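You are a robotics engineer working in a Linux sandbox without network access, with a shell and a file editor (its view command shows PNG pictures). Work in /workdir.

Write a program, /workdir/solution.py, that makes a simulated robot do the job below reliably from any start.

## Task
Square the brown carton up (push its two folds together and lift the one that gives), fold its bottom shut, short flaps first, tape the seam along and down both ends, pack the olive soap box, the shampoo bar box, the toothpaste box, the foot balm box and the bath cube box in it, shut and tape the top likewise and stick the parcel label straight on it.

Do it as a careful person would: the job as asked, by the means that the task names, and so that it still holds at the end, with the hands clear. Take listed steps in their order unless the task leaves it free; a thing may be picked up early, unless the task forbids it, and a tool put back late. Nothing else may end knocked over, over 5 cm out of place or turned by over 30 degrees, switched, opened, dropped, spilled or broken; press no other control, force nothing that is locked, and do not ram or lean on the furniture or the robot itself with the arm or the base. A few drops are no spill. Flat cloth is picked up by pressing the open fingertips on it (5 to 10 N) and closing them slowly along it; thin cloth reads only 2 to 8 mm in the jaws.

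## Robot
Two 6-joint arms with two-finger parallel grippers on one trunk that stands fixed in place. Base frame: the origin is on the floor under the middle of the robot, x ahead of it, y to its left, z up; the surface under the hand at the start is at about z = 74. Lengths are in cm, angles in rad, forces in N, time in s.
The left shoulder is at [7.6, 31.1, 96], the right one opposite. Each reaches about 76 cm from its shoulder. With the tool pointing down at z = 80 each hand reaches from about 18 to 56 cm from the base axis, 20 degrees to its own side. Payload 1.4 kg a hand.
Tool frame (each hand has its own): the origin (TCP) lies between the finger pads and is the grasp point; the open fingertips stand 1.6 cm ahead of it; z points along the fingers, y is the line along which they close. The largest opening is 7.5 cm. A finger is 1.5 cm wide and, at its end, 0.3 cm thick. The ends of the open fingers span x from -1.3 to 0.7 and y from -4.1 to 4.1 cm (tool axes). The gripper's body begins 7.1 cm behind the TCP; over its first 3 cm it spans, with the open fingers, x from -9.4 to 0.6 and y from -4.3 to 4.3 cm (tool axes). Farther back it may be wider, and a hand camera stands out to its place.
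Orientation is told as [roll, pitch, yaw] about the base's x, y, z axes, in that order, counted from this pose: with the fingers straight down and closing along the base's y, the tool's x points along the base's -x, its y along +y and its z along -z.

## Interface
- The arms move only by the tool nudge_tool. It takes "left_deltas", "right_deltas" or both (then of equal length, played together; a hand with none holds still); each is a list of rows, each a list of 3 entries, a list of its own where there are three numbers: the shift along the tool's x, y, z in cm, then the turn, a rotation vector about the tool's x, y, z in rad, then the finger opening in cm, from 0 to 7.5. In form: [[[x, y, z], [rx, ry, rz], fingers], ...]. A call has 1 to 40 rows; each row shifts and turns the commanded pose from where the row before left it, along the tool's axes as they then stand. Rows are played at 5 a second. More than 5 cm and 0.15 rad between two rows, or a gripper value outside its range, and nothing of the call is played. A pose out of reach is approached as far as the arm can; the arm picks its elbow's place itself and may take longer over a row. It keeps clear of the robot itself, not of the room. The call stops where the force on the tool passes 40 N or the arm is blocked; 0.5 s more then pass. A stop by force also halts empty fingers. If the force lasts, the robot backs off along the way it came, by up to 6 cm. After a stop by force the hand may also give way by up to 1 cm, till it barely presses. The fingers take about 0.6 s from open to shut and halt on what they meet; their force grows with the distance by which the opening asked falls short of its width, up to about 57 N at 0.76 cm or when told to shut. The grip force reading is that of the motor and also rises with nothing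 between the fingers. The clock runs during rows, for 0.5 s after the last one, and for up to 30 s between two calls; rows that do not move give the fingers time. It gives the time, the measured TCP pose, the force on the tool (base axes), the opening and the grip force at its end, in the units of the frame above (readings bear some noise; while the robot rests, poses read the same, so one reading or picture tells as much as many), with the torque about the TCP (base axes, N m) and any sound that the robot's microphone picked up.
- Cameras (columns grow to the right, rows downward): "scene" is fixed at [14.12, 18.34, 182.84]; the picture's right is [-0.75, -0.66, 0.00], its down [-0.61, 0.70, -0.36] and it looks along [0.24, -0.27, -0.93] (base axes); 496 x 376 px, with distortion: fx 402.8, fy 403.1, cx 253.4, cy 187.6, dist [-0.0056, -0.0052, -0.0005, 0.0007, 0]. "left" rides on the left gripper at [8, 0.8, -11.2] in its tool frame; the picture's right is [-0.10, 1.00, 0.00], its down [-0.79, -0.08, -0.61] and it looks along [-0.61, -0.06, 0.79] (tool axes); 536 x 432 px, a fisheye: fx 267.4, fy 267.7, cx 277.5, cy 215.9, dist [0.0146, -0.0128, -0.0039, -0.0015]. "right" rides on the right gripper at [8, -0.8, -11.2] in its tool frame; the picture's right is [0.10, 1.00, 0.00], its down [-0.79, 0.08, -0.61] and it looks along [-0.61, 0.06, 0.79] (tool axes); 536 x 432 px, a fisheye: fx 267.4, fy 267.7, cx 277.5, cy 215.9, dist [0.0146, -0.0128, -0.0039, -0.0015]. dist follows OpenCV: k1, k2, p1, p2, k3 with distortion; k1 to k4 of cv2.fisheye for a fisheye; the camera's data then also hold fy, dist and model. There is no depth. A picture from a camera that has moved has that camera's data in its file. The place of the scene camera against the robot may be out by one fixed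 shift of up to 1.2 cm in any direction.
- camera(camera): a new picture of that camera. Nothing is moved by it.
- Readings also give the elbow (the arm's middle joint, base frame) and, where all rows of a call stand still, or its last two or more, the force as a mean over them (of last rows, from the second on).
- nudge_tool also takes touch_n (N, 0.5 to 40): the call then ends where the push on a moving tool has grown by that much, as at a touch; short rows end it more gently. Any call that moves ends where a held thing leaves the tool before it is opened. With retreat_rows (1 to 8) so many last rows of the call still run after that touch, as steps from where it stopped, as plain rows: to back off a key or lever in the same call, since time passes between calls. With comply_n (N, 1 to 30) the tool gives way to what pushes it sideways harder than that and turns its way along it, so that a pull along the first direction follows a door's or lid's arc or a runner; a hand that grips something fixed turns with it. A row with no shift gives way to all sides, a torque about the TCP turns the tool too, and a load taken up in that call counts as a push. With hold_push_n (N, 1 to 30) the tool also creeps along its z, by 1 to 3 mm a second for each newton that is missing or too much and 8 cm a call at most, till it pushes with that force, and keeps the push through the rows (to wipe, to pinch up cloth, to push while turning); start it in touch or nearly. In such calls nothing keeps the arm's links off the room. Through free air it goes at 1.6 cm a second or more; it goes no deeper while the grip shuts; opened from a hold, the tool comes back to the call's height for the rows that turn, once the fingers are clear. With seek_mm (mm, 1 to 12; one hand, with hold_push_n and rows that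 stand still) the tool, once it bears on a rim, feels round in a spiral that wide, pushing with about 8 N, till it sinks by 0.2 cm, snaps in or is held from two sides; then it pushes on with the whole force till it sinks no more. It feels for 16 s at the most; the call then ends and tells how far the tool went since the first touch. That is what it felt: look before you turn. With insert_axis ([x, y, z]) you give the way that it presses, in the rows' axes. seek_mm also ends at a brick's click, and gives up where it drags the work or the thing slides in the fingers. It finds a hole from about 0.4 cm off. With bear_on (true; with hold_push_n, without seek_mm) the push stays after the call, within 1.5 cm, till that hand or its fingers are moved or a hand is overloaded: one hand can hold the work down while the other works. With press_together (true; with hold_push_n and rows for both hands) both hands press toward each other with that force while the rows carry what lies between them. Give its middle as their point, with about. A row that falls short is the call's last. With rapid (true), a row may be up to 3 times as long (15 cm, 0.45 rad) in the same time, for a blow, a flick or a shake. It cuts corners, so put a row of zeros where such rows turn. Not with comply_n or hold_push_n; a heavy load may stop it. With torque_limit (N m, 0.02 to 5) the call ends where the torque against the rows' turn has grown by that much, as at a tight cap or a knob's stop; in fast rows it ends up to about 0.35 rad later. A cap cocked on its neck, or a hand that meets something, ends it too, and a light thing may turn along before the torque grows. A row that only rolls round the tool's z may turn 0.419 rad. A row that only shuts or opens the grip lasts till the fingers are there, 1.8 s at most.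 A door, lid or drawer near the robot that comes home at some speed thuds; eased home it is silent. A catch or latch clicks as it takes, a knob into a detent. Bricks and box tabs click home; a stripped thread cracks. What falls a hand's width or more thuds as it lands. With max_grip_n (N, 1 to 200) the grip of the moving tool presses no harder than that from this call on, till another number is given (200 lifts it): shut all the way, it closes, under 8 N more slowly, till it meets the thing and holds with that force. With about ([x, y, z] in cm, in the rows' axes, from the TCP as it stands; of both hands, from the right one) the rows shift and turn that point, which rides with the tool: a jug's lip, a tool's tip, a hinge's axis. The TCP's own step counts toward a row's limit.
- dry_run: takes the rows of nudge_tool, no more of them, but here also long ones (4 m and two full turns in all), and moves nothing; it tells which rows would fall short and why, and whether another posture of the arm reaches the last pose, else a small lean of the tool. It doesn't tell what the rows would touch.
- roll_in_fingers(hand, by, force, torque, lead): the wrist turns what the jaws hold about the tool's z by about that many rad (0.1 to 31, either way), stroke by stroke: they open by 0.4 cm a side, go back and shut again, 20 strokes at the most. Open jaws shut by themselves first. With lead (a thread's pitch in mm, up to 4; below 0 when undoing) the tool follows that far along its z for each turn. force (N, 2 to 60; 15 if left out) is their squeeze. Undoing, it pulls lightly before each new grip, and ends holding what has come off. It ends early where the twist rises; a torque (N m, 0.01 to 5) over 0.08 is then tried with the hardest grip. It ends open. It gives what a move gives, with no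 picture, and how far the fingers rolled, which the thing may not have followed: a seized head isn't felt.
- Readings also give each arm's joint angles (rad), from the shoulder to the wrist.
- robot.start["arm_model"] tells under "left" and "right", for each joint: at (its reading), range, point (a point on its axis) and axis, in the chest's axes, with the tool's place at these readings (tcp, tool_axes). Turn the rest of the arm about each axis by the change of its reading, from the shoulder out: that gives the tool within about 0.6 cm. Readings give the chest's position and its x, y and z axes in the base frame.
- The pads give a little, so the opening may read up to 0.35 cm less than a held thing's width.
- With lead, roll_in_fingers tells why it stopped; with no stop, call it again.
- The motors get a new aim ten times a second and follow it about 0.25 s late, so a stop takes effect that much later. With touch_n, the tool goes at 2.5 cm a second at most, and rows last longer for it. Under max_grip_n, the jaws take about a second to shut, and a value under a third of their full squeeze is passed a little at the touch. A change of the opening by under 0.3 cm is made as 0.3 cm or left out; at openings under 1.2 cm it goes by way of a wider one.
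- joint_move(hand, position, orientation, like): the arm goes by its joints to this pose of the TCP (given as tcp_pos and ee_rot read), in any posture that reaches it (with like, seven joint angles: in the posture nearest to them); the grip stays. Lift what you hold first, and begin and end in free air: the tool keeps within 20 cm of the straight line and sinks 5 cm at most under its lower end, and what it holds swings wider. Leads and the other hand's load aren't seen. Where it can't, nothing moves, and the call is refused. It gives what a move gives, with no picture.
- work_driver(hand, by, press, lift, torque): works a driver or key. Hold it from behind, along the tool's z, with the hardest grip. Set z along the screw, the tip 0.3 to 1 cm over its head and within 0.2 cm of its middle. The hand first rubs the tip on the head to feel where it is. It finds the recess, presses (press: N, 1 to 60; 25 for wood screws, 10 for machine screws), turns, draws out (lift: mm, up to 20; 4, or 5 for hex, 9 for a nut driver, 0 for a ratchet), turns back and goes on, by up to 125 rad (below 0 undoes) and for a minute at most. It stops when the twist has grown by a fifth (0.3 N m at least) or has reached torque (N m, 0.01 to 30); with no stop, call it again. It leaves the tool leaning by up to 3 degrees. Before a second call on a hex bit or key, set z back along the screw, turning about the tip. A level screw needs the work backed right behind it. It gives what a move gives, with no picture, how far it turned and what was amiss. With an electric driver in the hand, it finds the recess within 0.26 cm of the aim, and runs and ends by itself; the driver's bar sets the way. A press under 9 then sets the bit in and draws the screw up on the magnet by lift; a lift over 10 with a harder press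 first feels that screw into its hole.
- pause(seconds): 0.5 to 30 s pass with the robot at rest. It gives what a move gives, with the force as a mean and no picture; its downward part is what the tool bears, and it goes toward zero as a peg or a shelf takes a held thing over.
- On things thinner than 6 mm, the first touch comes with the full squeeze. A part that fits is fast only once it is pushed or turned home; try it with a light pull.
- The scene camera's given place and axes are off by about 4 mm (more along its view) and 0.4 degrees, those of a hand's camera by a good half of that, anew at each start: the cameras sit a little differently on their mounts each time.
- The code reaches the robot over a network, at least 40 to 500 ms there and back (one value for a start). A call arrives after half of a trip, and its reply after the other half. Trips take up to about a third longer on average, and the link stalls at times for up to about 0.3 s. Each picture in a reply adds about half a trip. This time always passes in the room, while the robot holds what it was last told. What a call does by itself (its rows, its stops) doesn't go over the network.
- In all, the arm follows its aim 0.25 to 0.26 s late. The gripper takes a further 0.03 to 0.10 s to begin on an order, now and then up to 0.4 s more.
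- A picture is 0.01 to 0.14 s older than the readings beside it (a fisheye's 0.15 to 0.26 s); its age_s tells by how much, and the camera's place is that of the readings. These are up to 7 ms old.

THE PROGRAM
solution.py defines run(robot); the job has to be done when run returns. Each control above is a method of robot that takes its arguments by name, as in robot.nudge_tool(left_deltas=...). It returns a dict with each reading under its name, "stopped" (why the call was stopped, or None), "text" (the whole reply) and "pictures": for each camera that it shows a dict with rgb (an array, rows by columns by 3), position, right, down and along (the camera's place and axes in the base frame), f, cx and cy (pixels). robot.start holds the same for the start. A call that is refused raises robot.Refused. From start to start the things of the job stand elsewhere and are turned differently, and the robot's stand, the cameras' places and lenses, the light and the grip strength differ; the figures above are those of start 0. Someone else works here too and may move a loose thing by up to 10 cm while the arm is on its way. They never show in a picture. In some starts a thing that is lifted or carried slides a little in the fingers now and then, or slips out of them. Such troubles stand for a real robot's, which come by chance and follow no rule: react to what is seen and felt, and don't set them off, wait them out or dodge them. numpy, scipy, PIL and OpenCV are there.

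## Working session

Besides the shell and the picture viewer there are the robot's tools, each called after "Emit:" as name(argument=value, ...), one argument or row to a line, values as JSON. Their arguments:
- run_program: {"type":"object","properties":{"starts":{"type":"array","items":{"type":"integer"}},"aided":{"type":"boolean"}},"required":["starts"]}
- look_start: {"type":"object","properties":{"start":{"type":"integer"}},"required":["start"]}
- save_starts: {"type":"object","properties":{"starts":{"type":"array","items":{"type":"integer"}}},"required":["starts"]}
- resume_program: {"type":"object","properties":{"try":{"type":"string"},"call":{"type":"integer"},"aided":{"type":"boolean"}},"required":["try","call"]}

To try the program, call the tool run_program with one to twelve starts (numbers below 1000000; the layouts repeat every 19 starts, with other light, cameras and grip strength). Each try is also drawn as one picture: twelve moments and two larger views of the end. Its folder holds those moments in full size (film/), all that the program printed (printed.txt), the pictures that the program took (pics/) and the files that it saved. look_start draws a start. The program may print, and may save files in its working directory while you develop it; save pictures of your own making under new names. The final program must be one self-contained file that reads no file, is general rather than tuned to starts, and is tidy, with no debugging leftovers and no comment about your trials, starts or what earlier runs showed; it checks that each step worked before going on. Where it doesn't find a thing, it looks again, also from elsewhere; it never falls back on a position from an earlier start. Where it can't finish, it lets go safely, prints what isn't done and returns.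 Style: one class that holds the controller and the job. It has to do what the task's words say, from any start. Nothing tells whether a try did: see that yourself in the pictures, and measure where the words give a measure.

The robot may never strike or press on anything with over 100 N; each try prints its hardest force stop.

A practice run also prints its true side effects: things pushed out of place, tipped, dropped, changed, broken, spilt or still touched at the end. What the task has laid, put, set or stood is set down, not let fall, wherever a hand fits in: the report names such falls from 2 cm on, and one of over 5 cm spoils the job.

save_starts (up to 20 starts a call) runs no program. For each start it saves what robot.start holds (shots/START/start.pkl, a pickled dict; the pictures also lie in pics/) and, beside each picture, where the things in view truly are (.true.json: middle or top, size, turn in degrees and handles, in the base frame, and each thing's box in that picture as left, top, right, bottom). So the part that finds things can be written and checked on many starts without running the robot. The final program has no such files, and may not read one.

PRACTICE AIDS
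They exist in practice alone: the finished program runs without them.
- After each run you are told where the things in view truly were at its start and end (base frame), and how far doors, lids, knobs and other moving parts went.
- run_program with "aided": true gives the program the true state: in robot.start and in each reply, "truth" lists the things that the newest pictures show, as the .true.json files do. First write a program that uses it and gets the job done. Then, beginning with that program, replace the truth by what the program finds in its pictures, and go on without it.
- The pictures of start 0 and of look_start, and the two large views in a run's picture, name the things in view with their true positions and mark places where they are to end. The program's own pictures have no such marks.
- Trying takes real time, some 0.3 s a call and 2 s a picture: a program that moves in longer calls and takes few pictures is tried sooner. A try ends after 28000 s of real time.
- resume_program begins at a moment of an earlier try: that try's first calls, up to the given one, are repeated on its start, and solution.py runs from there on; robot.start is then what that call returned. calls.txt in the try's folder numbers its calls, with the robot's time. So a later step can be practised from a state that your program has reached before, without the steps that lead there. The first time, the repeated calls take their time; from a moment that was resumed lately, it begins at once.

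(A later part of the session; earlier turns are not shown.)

View /workdir/w/m.png

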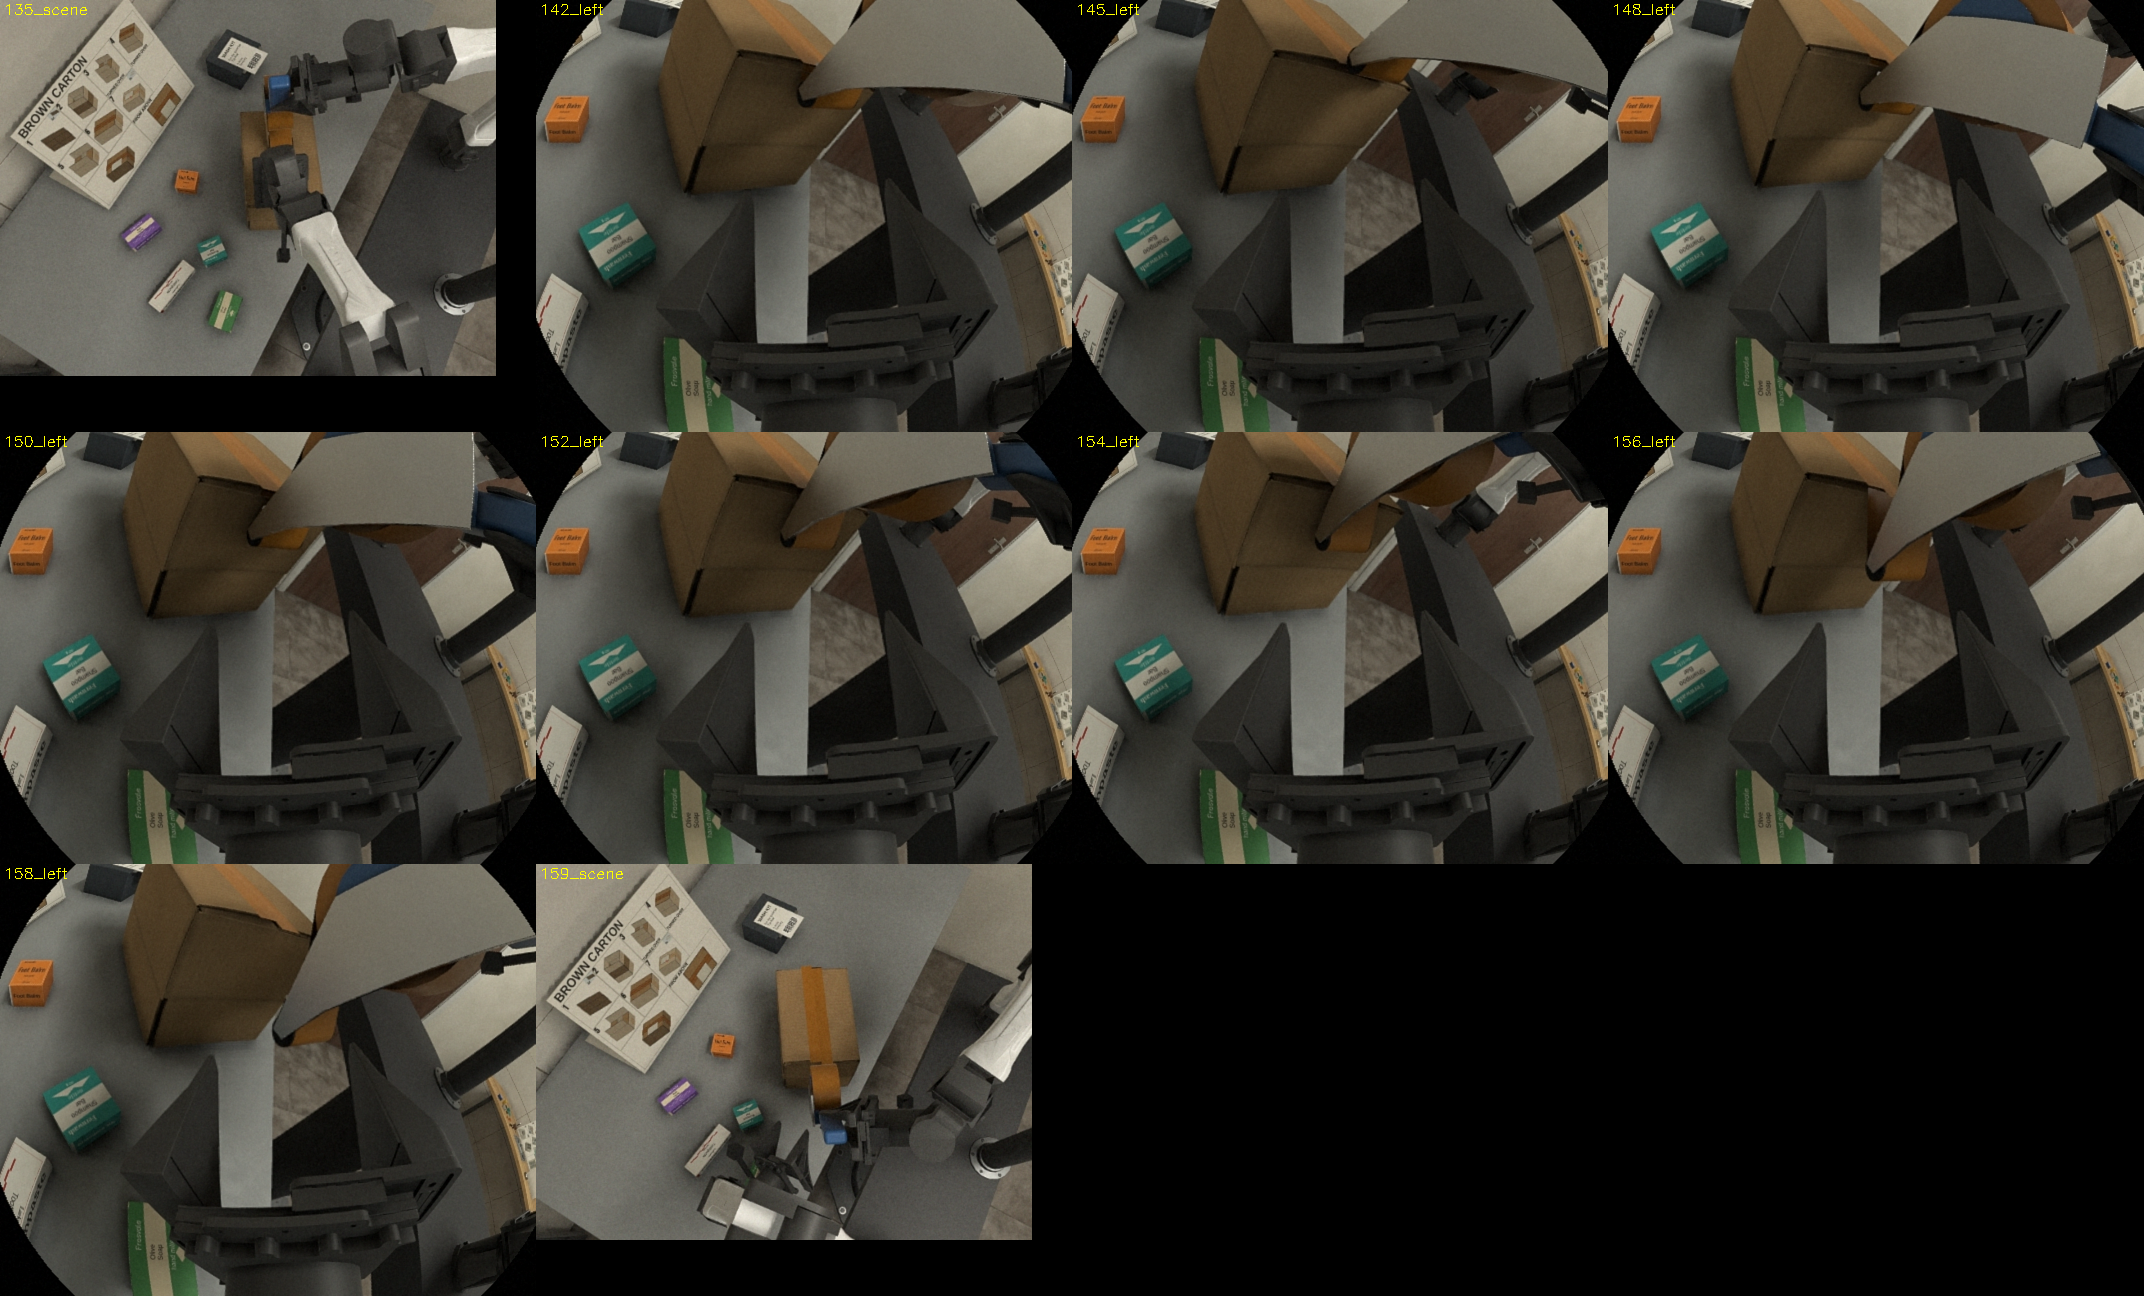

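```bash
cd /workdir && cat src/a_head.py src/c_motion.py
```

```text
"""Makes up a flat carton, tapes its bottom, packs five boxes, tapes its top and labels it."""
import itertools
import re
from collections import namedtuple

import cv2
import numpy as np
from scipy import ndimage
from scipy.optimize import least_squares, minimize
from scipy.spatial.transform import Rotation

# ---- the robot (cm, N, rad; angles whose names end in _deg or that go to `turned` are degrees) ----
UP = np.array([0.0, 0.0, 1.0])
AHEAD = np.array([1.0, 0.0, 0.0])
SIDE = {"left": 1.0, "right": -1.0}
OTHER = {"left": "right", "right": "left"}
TOOL_DOWN = np.diag([-1.0, 1.0, -1.0])
LIMITS = np.array([[-2.58, 3.01], [-1.53, 2.05], [0.04, 3.05], [-1.53, 1.53], [0.04, 3.10], [-2.05, 2.05]])
STIFFNESS = np.array([80.0, 80.0, 80.0, 10.0, 10.0, 10.0]) * 100  # N cm / rad
PARKED = np.array([-1.25, -0.1, 1.5, 1.35, 1.57, 0.0])
TIP = np.array([-0.25, 0.0, 1.6])  # between the fingertips, tool axes
TABLE = 74.0

# A tool pose with the finger opening, and the force that the tool is to put on things at its point `at`.
Aim = namedtuple("Aim", "p R gap push at", defaults=(None,) * 5)
Block = namedtuple("Block", "centre R half")
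Load = namedtuple("Load", "balls centre weight")

# ---- the things ----
LONG, WIDE, FLAP, CARD = 11.5, 8.0, 8.0, 0.35  # the carton's half length and half width inside, a flap, the card
GUN_GRIP = np.array([-5.6, -1.66, -0.3])  # in the gun's axes: x to its nose, y to its roll, z off its side plate
GUN_ROLLER = np.array([14.15, -4.8, 0.0])
GUN_HALF = np.array([15.35, 6.25, 2.9])


class Trouble(Exception):
    """A step that could not be done."""


def unit(v):
    v = np.asarray(v, float)
    return v / np.linalg.norm(v, axis=-1, keepdims=True)


def turned(axis, degrees):
    return Rotation.from_rotvec(unit(axis) * np.radians(degrees)).as_matrix()


def rotvec(R):
    return Rotation.from_matrix(R).as_rotvec()


def heading(degrees):
    return np.array([np.cos(np.radians(degrees)), np.sin(np.radians(degrees)), 0.0])


def bearing(v):
    return float(np.degrees(np.arctan2(v[1], v[0])))


def wrapped(degrees, period=360.0):
    return (degrees + period / 2) % period - period / 2


def frame(z, x):
    """Axes with this z, and x as near the given one as can be."""
    z = unit(z)
    x = unit(np.asarray(x, float) - np.dot(x, z) * z)
    return np.column_stack([x, np.cross(z, x), z])


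def leaning(toward, degrees, x):
    """Axes of a tool that points down, but by so many degrees toward a level direction."""
    return frame(unit(toward) * np.sin(np.radians(degrees)) - UP * np.cos(np.radians(degrees)), x)


def fingertip(point, R, gap=None, push=None, at=TIP):
    """The aim that puts the tool's point `at` on `point`."""
    return Aim(np.asarray(point, float) - R @ at, R, gap, push, at)


def dot(a, b):
    return np.sum(a * b, axis=-1)


def inverse_kinematics(hand, p, R):
    """Joint angles for tool poses, and how far they are from any limit (below zero: out of reach)."""
    s = SIDE[hand]
    x, z = R[..., 0], R[..., 2]
    w = p - 4.4 * x - 16.62 * z - np.array([6.0, 30.0 * s, 96.0])
    swing = np.arctan2(w[..., 1], w[..., 0])
    out = np.stack([np.cos(swing), np.sin(swing), 0 * swing], -1)
    pitch = (np.arctan2(dot(z, out), z[..., 2]) + np.pi / 2) % (2 * np.pi) - np.pi / 2
    r = dot(w, out) - 2.0 - 7.4 * np.sin(pitch)
    h = w[..., 2] - 7.4 * np.cos(pitch)
    upper, fore, crank = 26.4, np.hypot(6.0, 24.5), np.arctan2(6.0, 24.5)
    span = np.hypot(r, h)
    bend = np.arccos(np.clip((span ** 2 - upper ** 2 - fore ** 2) / (2 * upper * fore), -1, 1))
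    shoulder = np.arctan2(r, h) - np.arctan2(fore * np.sin(bend), upper + fore * np.cos(bend))
    across = np.cos(pitch)[..., None] * out - np.sin(pitch)[..., None] * UP
    q = np.stack([-s * swing, shoulder, bend + crank, pitch - shoulder - bend - crank,
                  np.arccos(np.clip(-s * dot(z, np.cross(UP, out)), -1, 1)),
                  -s * np.arctan2(dot(np.cross(across, x), z), dot(across, x))], -1)
    margin = np.minimum(q - LIMITS[:, 0], LIMITS[:, 1] - q).min(-1)
    return q, np.minimum(margin, np.minimum((upper + fore - span) / 10, np.sin(q[..., 4]) - 0.12))


def chain(hand, q):
    """Points and axes of the six joints, and the tool's pose, for joint angles."""
    s = SIDE[hand]
    q = np.asarray(q, float)[..., None]
    swing = -s * q[..., 0, :]
    out = np.concatenate([np.cos(swing), np.sin(swing), 0 * swing], -1)
    side = np.cross(UP, out)

    def along(angle):
        return np.sin(angle) * out + np.cos(angle) * UP

    fore = q[..., 1, :] + q[..., 2, :]
    pitch = fore + q[..., 3, :]
    base = np.array([6.0, 30.0 * s, 96.0]) + 0 * out
    shoulder = base + 2 * out
    elbow = shoulder + 26.4 * along(q[..., 1, :])
    knuckle = elbow + 24.5 * along(fore) - 6 * along(fore + np.pi / 2)
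    wrist = knuckle + 7.4 * along(pitch)
    across = along(pitch + np.pi / 2)
    z = -s * np.cos(q[..., 4, :]) * side + np.sin(q[..., 4, :]) * along(pitch)
    x = np.cos(q[..., 5, :]) * across - s * np.sin(q[..., 5, :]) * np.cross(z, across)
    points = np.stack([base, shoulder, elbow, knuckle, wrist, wrist], -2)
    axes = np.stack([-s * UP + 0 * out, side, side, side, -s * across, -s * z], -2)
    return points, axes, wrist + 4.4 * x + 16.62 * z, np.stack([x, np.cross(z, x), z], -1)


def joint_torques(hand, q, point, force):
    points, axes = chain(hand, q)[:2]
    return np.cross(axes, point - points) @ force


def hand_balls(gap):
    """The gripper with its camera as balls (x, y, z, radius) in tool axes."""
    balls = [(-4.4, 0, z, 3.0) for z in (-11.5, -14.5, -17.5)]
    balls += [(x, y, -8.0, 1.6) for x in (-7.9, -5.6, -3.2, -0.9) for y in (-3.3, -1.1, 1.1, 3.3)]
    balls += [(9.0, 0, -11.7, 2.0), (6.0, 0, -13.0, 1.0), (3.5, 0, -14.2, 1.0), (1.0, 0, -15.4, 1.0)]
    for z, back, thick in ((1.3, -1.1, 0.4), (0.2, -1.9, 0.7), (-1.0, -3.0, 1.0), (-2.4, -4.3, 1.5),
                           (-4.0, -5.9, 2.3), (-5.6, -8.6, 3.0)):
        r = thick / 2
        for x in np.linspace(back + r, 0.6 - r, 2 if z > 0 else 3):
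            balls += [(x, side * (gap / 2 + r), z, r) for side in (-1, 1)]
    return np.array(balls)


def arm_balls(hand, q, tool):
    """Centres and radii of balls that cover an arm and what is given in its tool axes."""
    points, axes, p, R = chain(hand, q)
    shoulder, elbow, knuckle, wrist = (points[..., k, :] for k in (1, 2, 3, 4))
    outward = SIDE[hand] * axes[..., 4, :]
    crank = np.cross(unit(knuckle - elbow), axes[..., 2, :])
    links = [(shoulder + (elbow - shoulder) * t, 4.5) for t in (0.4, 0.6, 0.8, 1.0)]
    links += [(elbow + (knuckle - elbow) * t + crank * 5 * (1 - t), 4.0) for t in (0.15, 0.35, 0.55, 0.7, 0.85, 1.0)]
    links += [(wrist, 3.7), (wrist + 4.0 * outward, 3.9), (wrist + 7.0 * outward, 3.9)]
    centres = np.concatenate([np.stack([c for c, _ in links], -2),
                              p[..., None, :] + tool[:, :3] @ np.swapaxes(R, -1, -2)], -2)
    return centres, np.concatenate([[r for _, r in links], tool[:, 3]])


def block_distance(block, points):
    beyond = np.abs((points - block.centre) @ block.R) - block.half
    return np.linalg.norm(np.maximum(beyond, 0), axis=-1) + np.minimum(beyond.max(-1), 0)


class CartonPacker:
    """The controller of the two arms, and the job."""

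    def __init__(self, robot):
        self.robot = robot
        self.last = robot.start
        self.random = np.random.default_rng(1)
        self.held = {hand: None for hand in SIDE}
        self.aim, self.sent = {}, {}
        for hand in SIDE:
            self.take_up(hand, float(self.last[hand + "_finger_gap"]))
        self.blocks = {"robot": [Block(np.array([0.0, 0.0, 80.0]), np.eye(3), np.array([15.0, 40.0, 10.0])),
                                 Block(np.array([-7.0, 0.0, 140.0]), np.eye(3), np.array([5.0, 5.0, 50.0]))]}
        self.start_job()

    # ---------------------------------------------------------------- moving the arms

    def pose(self, hand):
        """The tool's pose as it is read."""
        R = Rotation.from_euler("xyz", self.last[hand + "_ee_rot"]).as_matrix() @ TOOL_DOWN
        return np.array(self.last[hand + "_tcp_pos"], float), R

    def point(self, hand, at=TIP):
        p, R = self.pose(hand)
        return p + R @ at

    def opening(self, hand):
        return float(self.last[hand + "_finger_gap"])

    def take_up(self, hand, gap):
        """Go on from where the hand stands."""
        self.aim[hand] = Aim(*self.pose(hand), gap, np.zeros(3), TIP)
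        self.sent[hand] = self.command(hand, self.aim[hand])

    def command(self, hand, aim):
        """The pose to ask for, so that the soft joints give the aim under its push and the held weight."""
        load = self.held[hand]
        if not load and (aim.push is None or not np.any(aim.push)):
            return aim.p, aim.R
        q = inverse_kinematics(hand, aim.p, aim.R)[0]
        torque = np.zeros(6)
        if aim.push is not None:
            torque += joint_torques(hand, q, aim.p + aim.R @ (TIP if aim.at is None else aim.at), aim.push)
        if load:
            torque += joint_torques(hand, q, aim.p + aim.R @ load.centre, load.weight * UP)
        return chain(hand, q + torque / STIFFNESS)[2:]

    def felt(self, hand, at=TIP):
        """The force that the tool puts on things at its point `at`, from how far the joints have given."""
        p, R = self.pose(hand)
        q = inverse_kinematics(hand, p, R)[0]
        torque = (inverse_kinematics(hand, *self.sent[hand])[0] - q) * STIFFNESS
        load = self.held[hand]
        if load:
            torque -= joint_torques(hand, q, p + R @ load.centre, load.weight * UP)
        trust = 1 / np.array([50.0, 50.0, 50.0, 8.0, 8.0, 8.0])
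        levers = joint_torques(hand, q, p + R @ at, np.eye(3))
        return np.linalg.lstsq(levers * trust[:, None], torque * trust, rcond=None)[0]

    def completed(self, hand, path):
        """The path from the present aim on, with what each aim leaves open filled in."""
        full = [self.aim[hand]]
        for aim in [path] if isinstance(path, Aim) else path:
            before = full[-1]
            full.append(Aim(before.p if aim.p is None else np.asarray(aim.p, float),
                            before.R if aim.R is None else aim.R,
                            before.gap if aim.gap is None else aim.gap,
                            np.zeros(3) if aim.push is None else np.asarray(aim.push, float),
                            before.at if aim.at is None else aim.at))
        return full

    @staticmethod
    def between(a, b, t):
        R = a.R @ Rotation.from_rotvec(rotvec(a.R.T @ b.R) * t).as_matrix()
        point = (1 - t) * (a.p + a.R @ b.at) + t * (b.p + b.R @ b.at)
        return Aim(point - R @ b.at, R, b.gap, (1 - t) * a.push + t * b.push, b.at)

    def move(self, left=None, right=None, step=3.0, turn=0.11, rest=0, **options):
        """Takes one hand or both through their aims, leg by leg together."""
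        paths = {hand: self.completed(hand, path) for hand, path in (("left", left), ("right", right))
                 if path is not None}
        legs = max(len(path) for path in paths.values()) - 1
        counts = np.ones(legs, int)
        for hand, path in paths.items():
            path += [path[-1]] * (legs + 1 - len(path))
            poses = [self.sent[hand]] + [self.command(hand, aim) for aim in path[1:]]
            for k, (a, b) in enumerate(zip(poses, poses[1:])):
                size = max(np.linalg.norm(b[0] - a[0]) / step, np.linalg.norm(rotvec(a[1].T @ b[1])) / turn)
                counts[k] = max(counts[k], int(np.ceil(size - 1e-6)))
        rows = {}
        for hand, path in paths.items():
            aims = [self.between(a, b, (k + 1) / n) for a, b, n in zip(path, path[1:], counts) for k in range(n)]
            rows[hand] = [(aim, self.command(hand, aim)) for aim in aims + [aims[-1]] * rest]
            p, R = (np.array([pose[k] for _, pose in rows[hand]]) for k in (0, 1))
            if inverse_kinematics(hand, p, R)[1].min() < -0.005:
                raise Trouble(f"the {hand} arm does not reach far enough")
        for first in range(0, int(counts.sum()) + rest, 40):
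            if self.play({hand: r[first:first + 40] for hand, r in rows.items()}, options):
                return False
        return True

    def play(self, rows, options):
        """One call of the robot. Tells whether it ended early."""
        deltas = {}
        for hand, steps in rows.items():
            p, R = self.sent[hand]
            deltas[hand + "_deltas"] = []
            for aim, (next_p, next_R) in steps:
                shift, twist = R.T @ (next_p - p), rotvec(R.T @ next_R)
                shift *= min(1.0, 4.95 / max(np.linalg.norm(shift), 1e-9))
                twist *= min(1.0, 0.149 / max(np.linalg.norm(twist), 1e-9))
                deltas[hand + "_deltas"].append([shift.tolist(), twist.tolist(), float(aim.gap)])
                p, R = p + R @ shift, R @ Rotation.from_rotvec(twist).as_matrix()
            self.aim[hand], self.sent[hand] = steps[-1][0], (p, R)
        self.last = self.robot.nudge_tool(**deltas, **options)
        short = "out of reach" in self.last["text"]
        if short or self.last["stopped"]:
            for hand in rows:
                self.take_up(hand, self.aim[hand].gap)
        if short:
            raise Trouble("a move fell short: " + re.search(r".*out of reach.*", self.last["text"]).group())
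        return bool(self.last["stopped"])

    def wait(self, seconds):
        self.last = self.robot.pause(seconds=seconds)

    def fingers(self, hand, gap, rest=3, **options):
        self.move(**{hand: self.aim[hand]._replace(gap=gap)}, rest=rest, **options)

    def shifted(self, hand, by, gap=None):
        """The present aim, shifted and without its push."""
        return Aim(self.aim[hand].p + by, self.aim[hand].R, gap)

    # ---------------------------------------------------------------- keeping clear of things

    def tool_balls(self, hand, gap=None):
        load = self.held[hand]
        if load:
            return np.vstack([hand_balls(self.opening(hand)), load.balls])
        return hand_balls(self.aim[hand].gap if gap is None else gap)

    def joints(self, hand):
        return inverse_kinematics(hand, self.aim[hand].p, self.aim[hand].R)[0]

    @staticmethod
    def joints_at(hand, aims):
        return inverse_kinematics(hand, np.array([aim.p for aim in aims]), np.array([aim.R for aim in aims]))[0]

    def arms_apart(self, hand, q, other_q, gap=None, other_gap=None):
        mine, my_radii = arm_balls(hand, q, self.tool_balls(hand, gap))
        its, its_radii = arm_balls(OTHER[hand], other_q, self.tool_balls(OTHER[hand], other_gap))
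        squares = (dot(mine, mine)[..., :, None] + dot(its, its)[..., None, :]
                   - 2 * mine @ np.swapaxes(its, -1, -2))
        return (np.sqrt(np.maximum(squares, 0)) - my_radii[:, None] - its_radii).min((-1, -2)) - 1.5

    def clearance(self, hand, q, gap=None, ignore=()):
        """The least distance of the arm at these joint angles from the table, the things and the robot."""
        centres, radii = arm_balls(hand, q, self.tool_balls(hand, gap))
        distance = np.full(centres.shape[:-1], 99.0) if "table" in ignore else centres[..., 2] - TABLE
        for name, blocks in self.blocks.items():
            if name not in ignore:
                for block in blocks:
                    distance = np.minimum(distance, block_distance(block, centres))
        least = (distance - radii).min(-1)
        own = np.linalg.norm(centres[..., 13:, None, :] - centres[..., None, :8, :], axis=-1)
        least = np.minimum(least, (own - radii[13:, None] - radii[:8]).min((-1, -2)) + 1.0)
        if "arm" not in ignore:
            least = np.minimum(least, self.arms_apart(hand, q, self.joints(OTHER[hand]), gap))
        return least

    def rate(self, hand, aims, ignore=(), gap=None):
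        """How well the arm reaches all these aims (rad), and how clear it keeps there (cm)."""
        p, R = np.array([aim.p for aim in aims]), np.array([aim.R for aim in aims])
        q, reach = inverse_kinematics(hand, p, R)
        reach = reach.min()
        if len(q) > 1 and np.abs(np.diff(q[:, 3:], axis=0)).max() > 2.0:
            reach = -1.0
        if reach < 0.02:
            return reach, -99.0
        if any(aim.push is not None for aim in aims):
            poses = [self.command(hand, aim) for aim in aims]
            reach = min(reach, inverse_kinematics(hand, *(np.array(x) for x in zip(*poses)))[1].min())
        return reach, self.clearance(hand, q, aims[0].gap if gap is None else gap, ignore).min()

    def ranked(self, hand, options, ignore=(), need=0.3, enough=2.5, count=1):
        """Of options (cost, aims, ...), those that are best reached and keep clear, with their scores."""
        found = []
        for option in sorted(options, key=lambda o: o[0]):
            if len(found) == count and -option[0] <= found[-1][0]:
                break
            reach, clear = self.rate(hand, option[1], ignore)
            if reach > 0.03 and clear >= need:
                found.append((-option[0] - 4 * max(0.25 - reach, 0) - 0.5 * max(enough - clear, 0), option))
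                found = sorted(found, key=lambda f: -f[0])[:count]
        return found

    def choose(self, options, what, **rules):
        """The best of the options of one hand or of either, and that hand."""
        found = [(score, hand, option) for hand, its in options.items()
                 for score, option in self.ranked(hand, its, **rules)]
        if not found:
            raise Trouble(f"there is no way to {what}")
        return max(found, key=lambda f: f[0])[1:]

    def choose_pair(self, options, what, ignore=(), **rules):
        """An option for each hand, such that the arms keep apart while they go through them together."""
        found = {hand: [(score, option, self.joints_at(hand, option[1])) for score, option in
                        self.ranked(hand, options[hand], (*ignore, "arm"), count=25, **rules)] for hand in SIDE}
        best, best_score = None, -np.inf
        for left, right in itertools.product(found["left"], found["right"]):
            if left[0] + right[0] > best_score:
                apart = self.arms_apart("left", left[2], right[2], left[1][1][0].gap, right[1][1][0].gap).min()
                score = left[0] + right[0] - 0.5 * max(2.0 - apart, 0)
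                if apart > 0 and score > best_score:
                    best, best_score = {"left": left[1], "right": right[1]}, score
        if not best:
            raise Trouble(f"there is no way to {what}")
        return best

    def route(self, hand, goal, gap, ignore):
        """Joint angles of a free way from where the arm is to the goal."""
        start = self.joints(hand)
        at_ends = self.clearance(hand, np.array([start, goal]), gap, ignore)

        def line(a, b):
            return np.linspace(a, b, int(np.abs(b - a).max() / 0.04) + 2)

        def free(a, b):
            q = line(a, b)
            off = np.abs(q[:, None] - np.array([start, goal])).max(-1)
            need = np.minimum(3.0, (at_ends - 0.3 + 4 * off).min(-1))
            return bool(np.all(self.clearance(hand, q, gap, ignore) >= need))

        if free(start, goal):
            return line(start, goal)
        low = np.maximum(LIMITS[:, 0] + 0.05, [-1.6, -0.9, 0.3, -9, 0.3, -9])
        high = np.minimum(LIMITS[:, 1] - 0.05, [1.3, 1.2, 2.4, 9, 2.8, 9])
        trees = [[(start, None)], [(goal, None)]]
        for k in range(1500):
            tree, facing = trees[k % 2], trees[1 - k % 2]
            target = self.random.uniform(low, high)
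            if k % 4 < 2:
                near = tree[self.random.integers(len(tree))][0]
                target = np.clip(near + self.random.normal([0, -0.25, -0.1, 0.1, 0, 0], 0.25), low, high)
            parent = min(tree, key=lambda node: np.linalg.norm(node[0] - target))
            q = parent[0] + (target - parent[0]) * min(1.0, 0.7 / np.linalg.norm(target - parent[0]))
            if not free(parent[0], q):
                continue
            tree.append((q, parent))
            across = min(facing, key=lambda node: np.linalg.norm(node[0] - q))
            if free(q, across[0]):
                halves = []
                for node in (tree[-1], across)[::1 if k % 2 == 0 else -1]:
                    halves.append([])
                    while node:
                        halves[-1].append(node[0])
                        node = node[1]
                way = np.vstack([line(a, b)[:-1] for a, b in itertools.pairwise(halves[0][::-1] + halves[1])] + [goal])
                for _ in range(30):
                    a, b = sorted(self.random.integers(len(way), size=2))
                    if b > a + 2 and free(way[a], way[b]):
                        way = np.vstack([way[:a], line(way[a], way[b]), way[b + 1:]])
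                return way
        raise Trouble(f"the {hand} arm finds no free way")

    def paced(self, hand, way, count=None):
        """So many joint angles along a way that the tool goes evenly, a row each."""
        p, R = chain(hand, way)[2:]
        turns = np.linalg.norm(rotvec(np.swapaxes(R[:-1], 1, 2) @ R[1:]), axis=1)
        sizes = np.maximum.reduce([np.linalg.norm(np.diff(p, axis=0), axis=1) / 3.8, turns / 0.125,
                                   np.abs(np.diff(way, axis=0)).max(1) / 0.2])
        gone = np.concatenate([[0], np.cumsum(sizes + 1e-6)])
        marks = np.linspace(0, gone[-1], (count or int(gone[-1]) + 1) + 1)[1:]
        return np.column_stack([np.interp(marks, gone, angles) for angles in way.T])

    def travel(self, left=None, right=None, ignore=(), rest=0):
        """Takes one hand or both through free air to their aims."""
        aims = {hand: self.completed(hand, aim)[-1] for hand, aim in (("left", left), ("right", right))
                if aim is not None}
        goals = {}
        for hand, aim in aims.items():
            goals[hand], reach = inverse_kinematics(hand, aim.p, aim.R)
            if reach < 0:
                raise Trouble(f"the {hand} arm does not reach far enough")
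        gaps = {hand: max(aim.gap, self.aim[hand].gap) for hand, aim in aims.items()}
        both = len(aims) == 2
        ways = {hand: self.route(hand, goals[hand], gaps[hand], tuple(ignore) + ("arm",) * both) for hand in aims}
        count = max(len(self.paced(hand, way)) for hand, way in ways.items())
        ways = {hand: self.paced(hand, way, count) for hand, way in ways.items()}
        if both:
            apart = self.arms_apart("left", ways["left"], ways["right"])
            if apart.min() < min(3.0, apart[0] - 0.3, apart[-1] - 0.3):
                order = sorted(aims, key=lambda h: -self.arms_apart(h, goals[h], self.joints(OTHER[h])))
                for hand in order:
                    self.travel(**{hand: aims[hand]}, ignore=ignore, rest=rest)
                return
        paths = {hand: [Aim(p, R, aims[hand].gap, None, np.zeros(3)) for p, R in zip(*chain(hand, way)[2:])]
                 for hand, way in ways.items()}
        if not self.move(**paths, step=4.9, turn=0.148, rest=rest):
            raise Trouble("an arm met something on its way")

    def park(self, *hands):
        self.travel(**{hand: Aim(*chain(hand, PARKED)[2:]) for hand in hands or SIDE})

    def views(self, hand, target, distances, azimuths, elevations, gap=7.5):
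        """Options that have the hand's camera look at a point, from so far, that side and so high."""
        options = []
        for (i, far), (j, azimuth), (k, elevation), roll in itertools.product(
                enumerate(distances), enumerate(azimuths), enumerate(elevations), range(0, 360, 45)):
            toward = -heading(azimuth) * np.cos(np.radians(elevation)) - UP * np.sin(np.radians(elevation))
            R = frame(toward, heading(azimuth + 90)) @ turned(UP, roll) @ turned([0, 1, 0], 17)
            aim = fingertip(target - far * toward, R, gap, None, np.array([8.0, 0.8 * SIDE[hand], -11.2]))
            options.append((0.2 * (i + j + k), [aim]))
        return options
```

```bash
cd /workdir && cat src/e_job.py src/f_flaps.py src/dev.py build.py; cat w/e30.py w/e31.py
```

```text
    # ---------------------------------------------------------------- the job

    def start_job(self):
        self.carton = None

    def square_up(self):
        """Pushes the two folds together, lifts the right one and bends the walls past square."""
        u = self.carton.R[:, 0]
        v = np.cross(UP, u)
        fold = {hand: np.array([*(self.carton.centre - 19.5 * side * u)[:2], TABLE]) for hand, side in SIDE.items()}

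        def prop(out, z=0.0, push=None, lean=30):
            return fingertip(fold["left"] - out * u + z * UP, leaning(u, lean, -v), 0.0, push)

        def lifter(out, z, push=None, lean=18):
            return fingertip(fold["right"] + out * u + z * UP, leaning(-u, lean, -v), 0.0, push)

        def arc(angle, press, drive=3.0, radius=16.1):
            spoke = turned(v, -angle) @ u
            return lifter(radius * spoke @ u - 16.1, 0.3 + radius * spoke[2], drive * np.cross(spoke, v) - press * spoke)

        def bend(*steps):
            aims = [arc(*step) for step in steps]
            self.move(left=[prop(0, 0, max(-aim.push @ u, 2) * u - 1.5 * UP, np.interp(step[0], [55, 85], [30, 39]))
                            for step, aim in zip(steps, aims)], right=aims, step=1.5)

        def span():
            return np.linalg.norm(self.point("left") - self.point("right"))

        self.travel(left=prop(2.3, 4), right=lifter(2.3, 4))
        for height, lean, force in ((0.72, 18, 24), (0.3, -12, 27), (0.85, 18, 27), (0.55, 18, 30), (0.0, -12, 30)):
            self.move(left=[prop(2, 0.5), prop(2, 0, -2 * UP)],
                      right=[lifter(2, 0.5, None, lean), lifter(2, 0, -2 * UP, lean)], step=1.5)
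            z = self.point("right")[2] - TABLE + height
            asked = z + 0.5
            for _ in range(3 if height else 0):
                self.move(right=lifter(2, asked, None, lean))
                error = self.point("right")[2] - TABLE - z
                if abs(error) < 0.08:
                    break
                asked -= error
            self.move(left=[prop(0, 0, -1.5 * UP), prop(0, 0, 6 * u - 1.5 * UP)],
                      right=[lifter(0, z, None, lean), lifter(0, z, -6 * u, lean)], step=0.8)
            flat = span()
            for hand in SIDE:
                fold[hand] += (self.point(hand) - fold[hand]) @ u * u
            self.move(left=[prop(0, 0, f * u - 1.5 * UP) for f in (12, force)],
                      right=[lifter(-0.2, z + h, -f * unit(39 * u + h * UP), lean) for f, h in ((12, 2), (force, 3.5))],
                      step=1.5, rest=2)
            self.truth("pop")
            bend((25, 16, 1.5), (40, 10, 2.5))
            print("span", flat, span())
            if span() < flat - 1.2:
                break
            self.move(left=[prop(0, 0, 8 * u), prop(0, 0, 4 * u), prop(2, 1)],
                      right=[lifter(-0.3, 4, -8 * u), lifter(0, 0.6, -4 * u), lifter(2, 1.5)], step=1.5)
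        else:
            raise Trouble("the carton does not open")
        def fork(angle, press, drive=3.0, back=0.0):
            spoke = turned(v, -angle) @ u
            R = leaning(-u, np.interp(angle, [90, 135], [42, 22]), -v)
            depth = np.interp(angle, [45, 90, 135], [3.5, 2.0, 0.8]) - back
            return fingertip(fold["right"] - 16.1 * u + 0.3 * UP + 16.3 * spoke, R, 4.5,
                             drive * np.cross(spoke, v) - press * spoke, TIP - [0, 0, depth])

        def propped(*aims):
            self.move(left=[prop(0, 0, max(-aim.push @ u, 2) * u - 1.5 * UP, 39) for aim in aims], right=aims, step=1.5)

        propped(arc(55, 8), arc(70, 6))
        notch = arc(72, 4)
        propped(*(fingertip(notch.p + notch.R @ TIP, fork(72, 0).R, gap, notch.push) for gap in (0.0, 4.5)),
                fork(75, 7, 2), fork(88, 7, 2), fork(98, 8, 1.5))
        self.truth("98"); self.say("right", at=self.aim["right"].at)
        self.move(left=[prop(2, 0.5, None, 39), prop(7, 6, None, 39), prop(19, 14)])
        self.truth("left gone", "scene")
        self.move(right=[fork(110, 7, 2), fork(125, 5.5, 2.5), fork(137, 4.5, 3)], step=1.5)
        self.truth("over"); self.say("right", at=self.aim["right"].at)
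        self.move(right=[fork(125, 1, 1), fork(110, 0, 0, 0.7), fork(90, 0, 0, 1.2), fork(75, 0, 0, 2.5), fork(70, 0, 0, 4)], step=1.5)
        self.move(right=self.shifted("right", 4 * u + 4 * UP))
        self.truth("free")
        origin = (fold["left"] + fold["right"]) / 2 - 8.0 * u
        self.carton = Block(origin + 8.35 * UP, np.column_stack([u, UP, -v]), np.array([11.85, 8.35, 13.05]))
        self.blocks["carton"] = [self.carton]

    def stand_up(self, place, yaw):
        """Takes the lying carton by the upper flap at its near end and stands it on its far end."""
        start = self.carton
        u = start.R[:, 0]

        def carried(t, bend, lift):
            R = turned(UP, t * wrapped(yaw - bearing(u))) @ turned(u, -bend - (90 - bend) * t) @ start.R
            centre = (1 - t) * start.centre + t * place
            return Block(np.array([*centre[:2], TABLE + np.abs(R[2]) @ start.half + lift]), R, start.half)

        def grasp(along, sweep, bend, side):
            G = frame(turned([0, 1, 0], sweep) @ [0, 0, -1], [side, 0, 0])
            spot = np.array([along, 8.15, 10.8])
            R = turned(u, -bend) @ start.R @ G
            first = Aim(start.centre + start.R @ spot, R, 4.5)
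            way = [carried(t, bend, 1.6) for t in np.linspace(0, 1, 7)] + [carried(1, bend, -0.2)]
            aims = [Aim(b.centre + b.R @ spot, b.R @ G, 0.0) for b in way]
            cost = bend / 40 + abs(along) / 20
            return cost, [first._replace(p=first.p - 6 * R[:, 2]), first, *aims, aims[-1]._replace(p=aims[-1].p + 5 * UP, gap=3.0)]

        options = [grasp(*choice) for choice in itertools.product((-7, -3.5, 0, 3.5, 7), range(-45, 46, 15),
                                                                  (10, 20, 30), (1, -1))]
        hand, (_, aims) = self.choose(dict.fromkeys(SIDE, options), "stand the carton up", ignore=("carton",))
        self.travel(**{hand: aims[0]})
        self.move(**{hand: aims[1]}, step=2.0)
        self.fingers(hand, 0.0, max_grip_n=25)
        self.truth("gripped"); self.say(hand)
        self.move(**{hand: aims[2:-2]}, step=2.5, turn=0.09)
        self.truth("turned", "scene"); self.say(hand)
        self.move(**{hand: aims[-2]}, step=0.8)
        self.truth("down"); self.say(hand)
        self.fingers(hand, 3.0)
        self.move(**{hand: aims[-1]}, step=2.0)
        self.carton = carried(1, 0, 0)
        self.blocks["carton"] = [self.carton]

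    # ---------------------------------------------------------------- shutting and taping

    def stands(self, rim, u, flaps=(0, 0)):
        """Notes that the carton stands with the middle of its rim there, and its short and long flaps so bent."""
        self.rim, self.u = np.asarray(rim, float), u
        R, low = turned(UP, bearing(u)), (rim[2] - TABLE) / 2
        walls = []
        for out, reach, half, bent in ((u, LONG, WIDE, flaps[0]), (R[:, 1], WIDE, LONG, flaps[1])):
            for out in (out, -out):
                walls.append(Block(rim + (reach + 0.2) * out - low * UP, turned(UP, bearing(out)),
                                   np.array([0.2, half + CARD, low])))
                walls.append(self.flap(out, reach, half, bent))
        self.blocks["walls"] = walls[::2]
        self.blocks["short flaps"], self.blocks["long flaps"] = walls[1:4:2], walls[5::2]
        self.blocks["carton"] = [Block(np.array([*rim[:2], TABLE]), R,
                                       np.array([LONG + CARD, WIDE + CARD, 2 * low + CARD + FLAP * (min(flaps) < 85)]))]

    def flap(self, out, reach, half, bent):
        R = turned(np.cross(out, UP), bent) @ turned(UP, bearing(out))
        return Block(self.rim + reach * out + R @ [CARD / 2, 0, FLAP / 2], R, np.array([CARD / 2, half, FLAP / 2]))

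    def push_flaps(self, short):
        """Pushes the two short flaps or the two long ones in, each with a fingertip, and creases them."""
        across = self.u if short else -np.cross(UP, self.u)
        reach, half, last, force = (LONG, WIDE, 155, 4.0) if short else (WIDE, LONG, 88, 7.0)
        keys = (0, 45, 90, last)

        def option(out, lean, sweep, spin, offset):
            along = np.cross(out, UP)
            R = turned(out, sweep) @ turned(along, -lean) @ frame(-UP, out) @ turned(UP, spin)

            def aim(bent, push=0.0, off=0.0):
                spoke, normal = turned(along, bent) @ UP, turned(along, bent) @ out
                radius = 6.2 if short else np.interp(bent, [0, 60], [6.2, 5.2])
                point = self.rim - 0.4 * short * UP + reach * out + offset * along + radius * spoke + (0.6 + off) * normal
                return fingertip(point, turned(along, np.interp(bent, [90, 155], [0, max(lean - 12, 0)])) @ R, 0.0,
                                 -push * normal)

            cost = abs(sweep) / 50 + abs(lean - 30) / 60 + abs(offset) / 10
            return cost, [aim(0, 0, 2.5)] + [aim(bent, force * (bent > 0), 1.2) for bent in keys], aim

        outs = {hand: -side * across for hand, side in SIDE.items()}
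        options = {hand: [option(out, *choice) for choice in itertools.product(
            (0, 10, 20, 30, 40), range(-45, 46, 15), range(0, 360, 45), (-2, 0, 2) if short else (0,))]
            for hand, out in outs.items()}
        moving = [[self.flap(out, reach, half, bent) for bent in (0, *keys)] for out in outs.values()]
        self.blocks["pushed"] = [Block(np.array([[b.centre] for b in way]), np.array([b.R for b in way]), way[0].half)
                                 for way in moving]
        try:
            chosen = self.choose_pair(options, "fold the flaps", ("carton", "short flaps") + ("long flaps",) * (not short),
                                      need=0.0, enough=0.8)
        finally:
            del self.blocks["pushed"]
        for hand in SIDE:
            print(hand, chosen[hand][0], self.rate(hand, chosen[hand][1], ("carton", "short flaps", "long flaps")), F(chosen[hand][1][0].R.T, 2))

        def both(*steps):
            return {hand: [chosen[hand][2](*step) for step in steps] for hand in SIDE}

        self.travel(**{hand: chosen[hand][1][0] for hand in SIDE})
        self.move(**both((0,), (10, 0.5 * force), *((bent, force) for bent in np.linspace(22, last, 7))), step=1.3)
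        self.truth("pushed"); self.say("left"); self.say("right")
        self.wait(8 if short else 2)
        self.truth("held")
        self.move(**both(*((bent,) for bent in np.linspace(last - 12, 75 if short else 35, 4))), step=2.0)
        self.move(**{hand: self.shifted(hand, 7 * UP + 2 * out) for hand, out in outs.items()})
        self.truth("free")
        self.stands(self.rim, self.u, (90, 0 if short else 50))

    def hold_seam(self, at):
        """Presses both long flaps down with the left hand's two fingers."""
        def option(slant, sweep):
            R = turned(self.u, sweep) @ leaning(self.u, slant, -self.u)
            spot = np.array([0.4, 0.0, 1.6])
            aims = [fingertip(self.rim + at * self.u + z * UP, R, gap, -push * UP, spot)
                    for z, gap, push in ((9, 7.5, 0), (4.6, 7.5, 0), (3.0, 6.6, 8), (CARD, 5.6, 16))]
            return abs(slant - 30) / 40 + abs(sweep) / 10, aims

        aims = self.choose({"left": [option(slant, 0) for slant in range(0, 51, 10)]}, "hold the flaps down",
                           ignore=("carton", "long flaps", "short flaps"))[1][1]
        self.travel(left=aims[0], ignore=("carton",))
        self.move(left=aims[1:], step=1.2, rest=2)
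        self.stands(self.rim, self.u, (90, 90))

    def gun_aim(self, centre, R, gap=0.0, push=None):
        hold = frame(turned([0, 1, 0], -18) @ -UP, AHEAD)
        return Aim(centre + R @ GUN_GRIP, R @ hold, gap, push, hold.T @ (GUN_ROLLER - GUN_GRIP))

    def take_gun(self):
        gun = self.blocks["gun"][0]
        pivot = gun.centre + 4 * gun.R[:, 0]

        def swung(by, gap, z=0.0):
            turn = turned(UP, by)
            return self.gun_aim(pivot + turn @ (gun.centre - pivot) + z * UP, turn @ gun.R, gap)

        options = [(by / 15, [swung(by, 7.5, 7), swung(by, 7.5), swung(0, 7.5)._replace(R=swung(by, 0).R)], by)
                   for by in range(0, 42, 2)]
        by = self.choose({"right": options}, "take the tape gun", ignore=("gun", "table"))[1][2]
        print("gun turned by", by)
        first = swung(0, 7.5)._replace(R=swung(by, 0).R)
        self.travel(right=first._replace(p=first.p + 8 * UP))
        self.move(right=first, step=2.0)
        self.move(right=[swung(by, 7.5 - 0.07 * (40 - by)), swung(by, 3.2)], step=1.0, rest=1, max_grip_n=200)
        self.fingers("right", 0.0)
        self.say("right"); print(self.truth("", "right").get("blue tape gun"), F(swung(by, 0).p - turned(UP, by) @ gun.R @ GUN_GRIP))
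        hold = self.gun_aim(np.zeros(3), np.eye(3))
        balls = [(x, -1.66, 0, 1.8) for x in (-14, -11.5, -9)] + [(14.15, -4.8, z, 1.2) for z in (-1.7, 0, 1.7)]
        balls += [(*(np.array([3.7, 1.05, 0]) + 2.6 * heading(a)), 2.8) for a in range(0, 360, 60)]
        balls += [(10.5, -3.3, z, 1.6) for z in (-1.4, 1.4)]
        balls = np.array(balls)
        balls[:, :3] = (balls[:, :3] - hold.p) @ hold.R
        self.held["right"] = Load(balls, (np.array([1.0, 0.0, -0.3]) - hold.p) @ hold.R, 4.5)
        self.gun_rest = swung(by, 0.0)
        self.gun_home = self.blocks.pop("gun")[0]
        self.move(right=swung(by, 0.0, 8), step=2.0)

    def roller(self, along, height, psi, push=None, side=0.0, level=3.5):
        """The aim that has the gun's roller there at the seam, its handle leaning forward by psi."""
        d = -self.u
        R = turned(d, level) @ turned(np.cross(UP, d), psi) @ np.column_stack([-UP, -d, np.cross(UP, d)])
        point = self.rim + along * d + height * UP + side * np.cross(UP, d)
        return self.gun_aim(point - R @ GUN_ROLLER, R, 0.0, push)

# ---------------------------------------------------------------- development only
import base64, pickle, traceback, zlib


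def F(v, n=1):
    return "(" + " ".join(f"{x:.{n}f}" for x in np.ravel(v)) + ")"


class Counting:
    def __init__(self, robot, n):
        self.robot, self.n, self.start, self.Refused = robot, n, robot.start, robot.Refused
        self.truth = robot.start.get("truth")

    def __getattr__(self, name):
        def call(**k):
            r = getattr(self.robot, name)(**k)
            self.n += 1
            self.truth = r.get("truth")
            return r
        return call


class Dev(CartonPacker):
    T = None

    def say(self, hand, label="", at=TIP):
        p, R = self.pose(hand)
        a = self.aim[hand]
        print(f"[{self.robot.n}] {label} {hand[0]} at={F(p + R @ at)} e={F(p + R @ at - a.p - a.R @ at)} f={F(self.felt(hand, at))} g={self.opening(hand)} {self.last['stopped'] or ''}")

    def truth(self, label="", cam=None, quiet=False):
        if cam:
            self.robot.camera(camera=cam)
        if self.robot.truth is None:
            return {}
        T = {t["name"].replace("brown carton ", ""): t for t in self.robot.truth}
        self.T = dict(self.T or {}, **T)
        W = {"".join(w[0] for w in k.split()): t["now"] for k, t in T.items() if "now" in t}
        wall = W.get("lw", W.get("rw", 180 - W.get("bw", 180)))
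        s = f"wall={wall:.0f} " + " ".join(f"{k}={a:.0f}" for k, a in sorted(W.items()) if k[-1] == "f" and abs(a) > 0.6)
        c, i = T.get("brown carton"), T.get("inside")
        if not quiet:
            print(f"  T{self.robot.n}", label, s, (c["centre"], c["yaw"], c["tilt"]) if c else "", ("in", i["top"], i["yaw"]) if i and not c else "")
        return T

    def mark(self, name):
        state = {k: v for k, v in self.__dict__.items() if k not in ("robot", "last")}
        plain = lambda o: (type(o).__name__, [plain(x) for x in o]) if hasattr(o, "_fields") else ("dict", {k: plain(v) for k, v in o.items()}) if isinstance(o, dict) else (type(o).__name__, [plain(x) for x in o]) if isinstance(o, (list, tuple)) else ("raw", o)
        with open(f"state_{name}.pkl", "wb") as f:
            pickle.dump((self.robot.n, name, plain(state), {k: v for k, v in self.last.items() if k not in ("pictures", "truth")}), f)
        print(f"== {name} call {self.robot.n} t={self.last['time_s']:.0f}")


def revive(x):
    kind, v = x
    if kind == "raw":
        return v
    if kind == "dict":
        return {k: revive(w) for k, w in v.items()}
    items = [revive(w) for w in v]
    return items if kind == "list" else tuple(items) if kind == "tuple" else globals()[kind](*items)


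def make(robot, cls):
    if STATE:
        n, name, state, last = pickle.loads(zlib.decompress(base64.b64decode(STATE)))
        c = cls.__new__(cls)
        c.robot, c.last = Counting(robot, n), last
        c.__dict__.update(revive(state))
        return c, name
    return cls(Counting(robot, 0)), None


def true_blocks(c, T):
    for name, t in T.items():
        if "box" in name:
            c.blocks[name] = [Block(np.array(t["centre"]), turned(UP, t["yaw"]), np.array(t["size"]) / 2)]
        if "gun" in name:
            c.blocks["gun"] = [Block(np.array(t["centre"]), turned(UP, t["yaw"]), np.array(t["size"]) / 2)]
        if "label" in name and "feeder" not in c.blocks:
            R = turned(UP, t["yaw"])
            c.blocks["feeder"] = [Block(np.array(t["centre"][:2] + [77.8]) + 2.6 * R[:, 1], R, np.array([6, 7, 3.8]))]
"""usage: build.py extra.py [state.pkl]   (dev build)  |  build.py final"""
import sys, glob, base64, zlib, pickle
parts = sorted(glob.glob('/workdir/src/[a-y]_*.py'))
s = "".join(open(p).read() for p in parts)
if sys.argv[1] == 'final':
    s += open('/workdir/src/z_run.py').read()
else:
    st = ''
    if len(sys.argv) > 2:
        raw = open(sys.argv[2], 'rb').read()
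        st = base64.b64encode(zlib.compress(raw)).decode()
        print('resume at call', pickle.loads(raw)[:2])
    s += open('/workdir/src/dev.py').read() + f"\nSTATE = '{st}'\n" + open(sys.argv[1]).read()
compile(s, 'solution.py', 'exec')
open('/workdir/solution.py', 'w').write(s)

def run(robot):
    c, stage = make(robot, Dev)
    c.stands(np.array([41.15, -7.85, 92.2]), heading(-57), (90, 90))
    d = -c.u; s = np.cross(UP, d)
    def put(along, h, psi, fd=0, fz=0, pic=None, step=1.5):
        c.move(right=c.roller(along, h, psi, fd * d + fz * UP), step=step, turn=0.08)
        at = c.aim["right"].at; p = c.point("right", at) - c.rim; f = c.felt("right", at)
        T = c.truth((along, h, psi), pic)
        print("      roller", F([p @ d, p @ s, p[2]]), "f", F([f @ d, f @ s, f[2]]), c.last["stopped"] or "", [k for k in T if "tape" in k and "gun" not in k],
              [l for l in c.last["text"].split("\n") if "_" not in l and "chest" not in l and "allow" not in l])
    put(-14.5, -4.5, -5)
    put(-13.05, -4.5, -5, 6, 0, "scene")
    put(-13.05, -2.5, -5, 6, 1)
    put(-13.05, 0, -3, 6, 2, "scene")
    put(-12.7, 1.2, 3, 4, -2)
    put(-11.5, 1.55, 10, 2, -8, "scene")
    put(-8, 1.55, 12, 2, -10, "left")
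    put(-3, 1.55, 12, 2, -12, "scene")
    c.mark("half")
    c.move(left=c.shifted("left", 3 * UP + 3 * d)); c.truth("left off", "left")
    c.move(left=c.shifted("left", 2 * UP + 8 * d)); c.truth("left off", "left")

def run(robot):
    c, stage = make(robot, Dev)
    c.stands(np.array([41.15, -7.85, 92.2]), heading(-57), (90, 90))
    d = -c.u; s = np.cross(UP, d)
    def put(along, h, psi, fd=0, fz=0, pic=None, step=1.5):
        c.move(right=c.roller(along, h, psi, fd * d + fz * UP), step=step, turn=0.08)
        at = c.aim["right"].at; p = c.point("right", at) - c.rim; f = c.felt("right", at)
        T = c.truth((along, h, psi), pic)
        print("      roller", F([p @ d, p @ s, p[2]]), "f", F([f @ d, f @ s, f[2]]), c.last["stopped"] or "", [k for k in T if "tape" in k and "gun" not in k],
              [l for l in c.last["text"].split("\n") if "_" not in l and "chest" not in l and "allow" not in l])
    c.move(left=[c.shifted("left", 3 * UP + 3 * d), c.shifted("left", 3 * UP + 12 * d)])
    c.blocks.pop("carton")
    gq = c.joints_at('right', [c.roller(a, h, p) for a, h, p in ((4, 1.5, 30), (11, 1.5, 52), (13, -4.5, 55), (19, -4.5, 25))])
    opts = [o for o in c.views("left", c.rim + 13 * d - 3 * UP, (26, 32, 40), (60, 70, 80, 90), (15, 25, 35, 5)) if c.rate("left", o[1])[0] > 0.05 and c.arms_apart("right", gq, c.joints_at("left", o[1])).min() > 1.5]
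    c.travel(left=c.choose({"left": opts}, "look")[1][1][0])
    print(c.aim['left'].p, min(c.arms_apart('right', c.joints_at('right', [c.roller(a, -4.5, 55) for a in (13, 19)]), c.joints('left'))))
    put(4, 1.55, 30, 1, -10, step=2)
    put(9, 1.55, 45, 1, -9, step=2)
    put(11.3, 1.55, 52, 0, -6, "left")
    put(12.6, 1.1, 55, -1, -3)
    put(13.05, 0, 55, -2, -1, "left")
    put(13.05, -2.5, 55, -2, -1)
    put(13.05, -4.5, 55, -2, -1, "left")
    c.mark("end")
    for psi in (45, 35, 25):
        put(13.05 + max(0, 40 - psi) * 0.05, -4.5, psi, -2, -1, "left")
    put(16, -4.5, 25, 0, 0, "left")
    put(19, -4.5, 25, 0, 0, "left")
    c.truth("", "scene")
```

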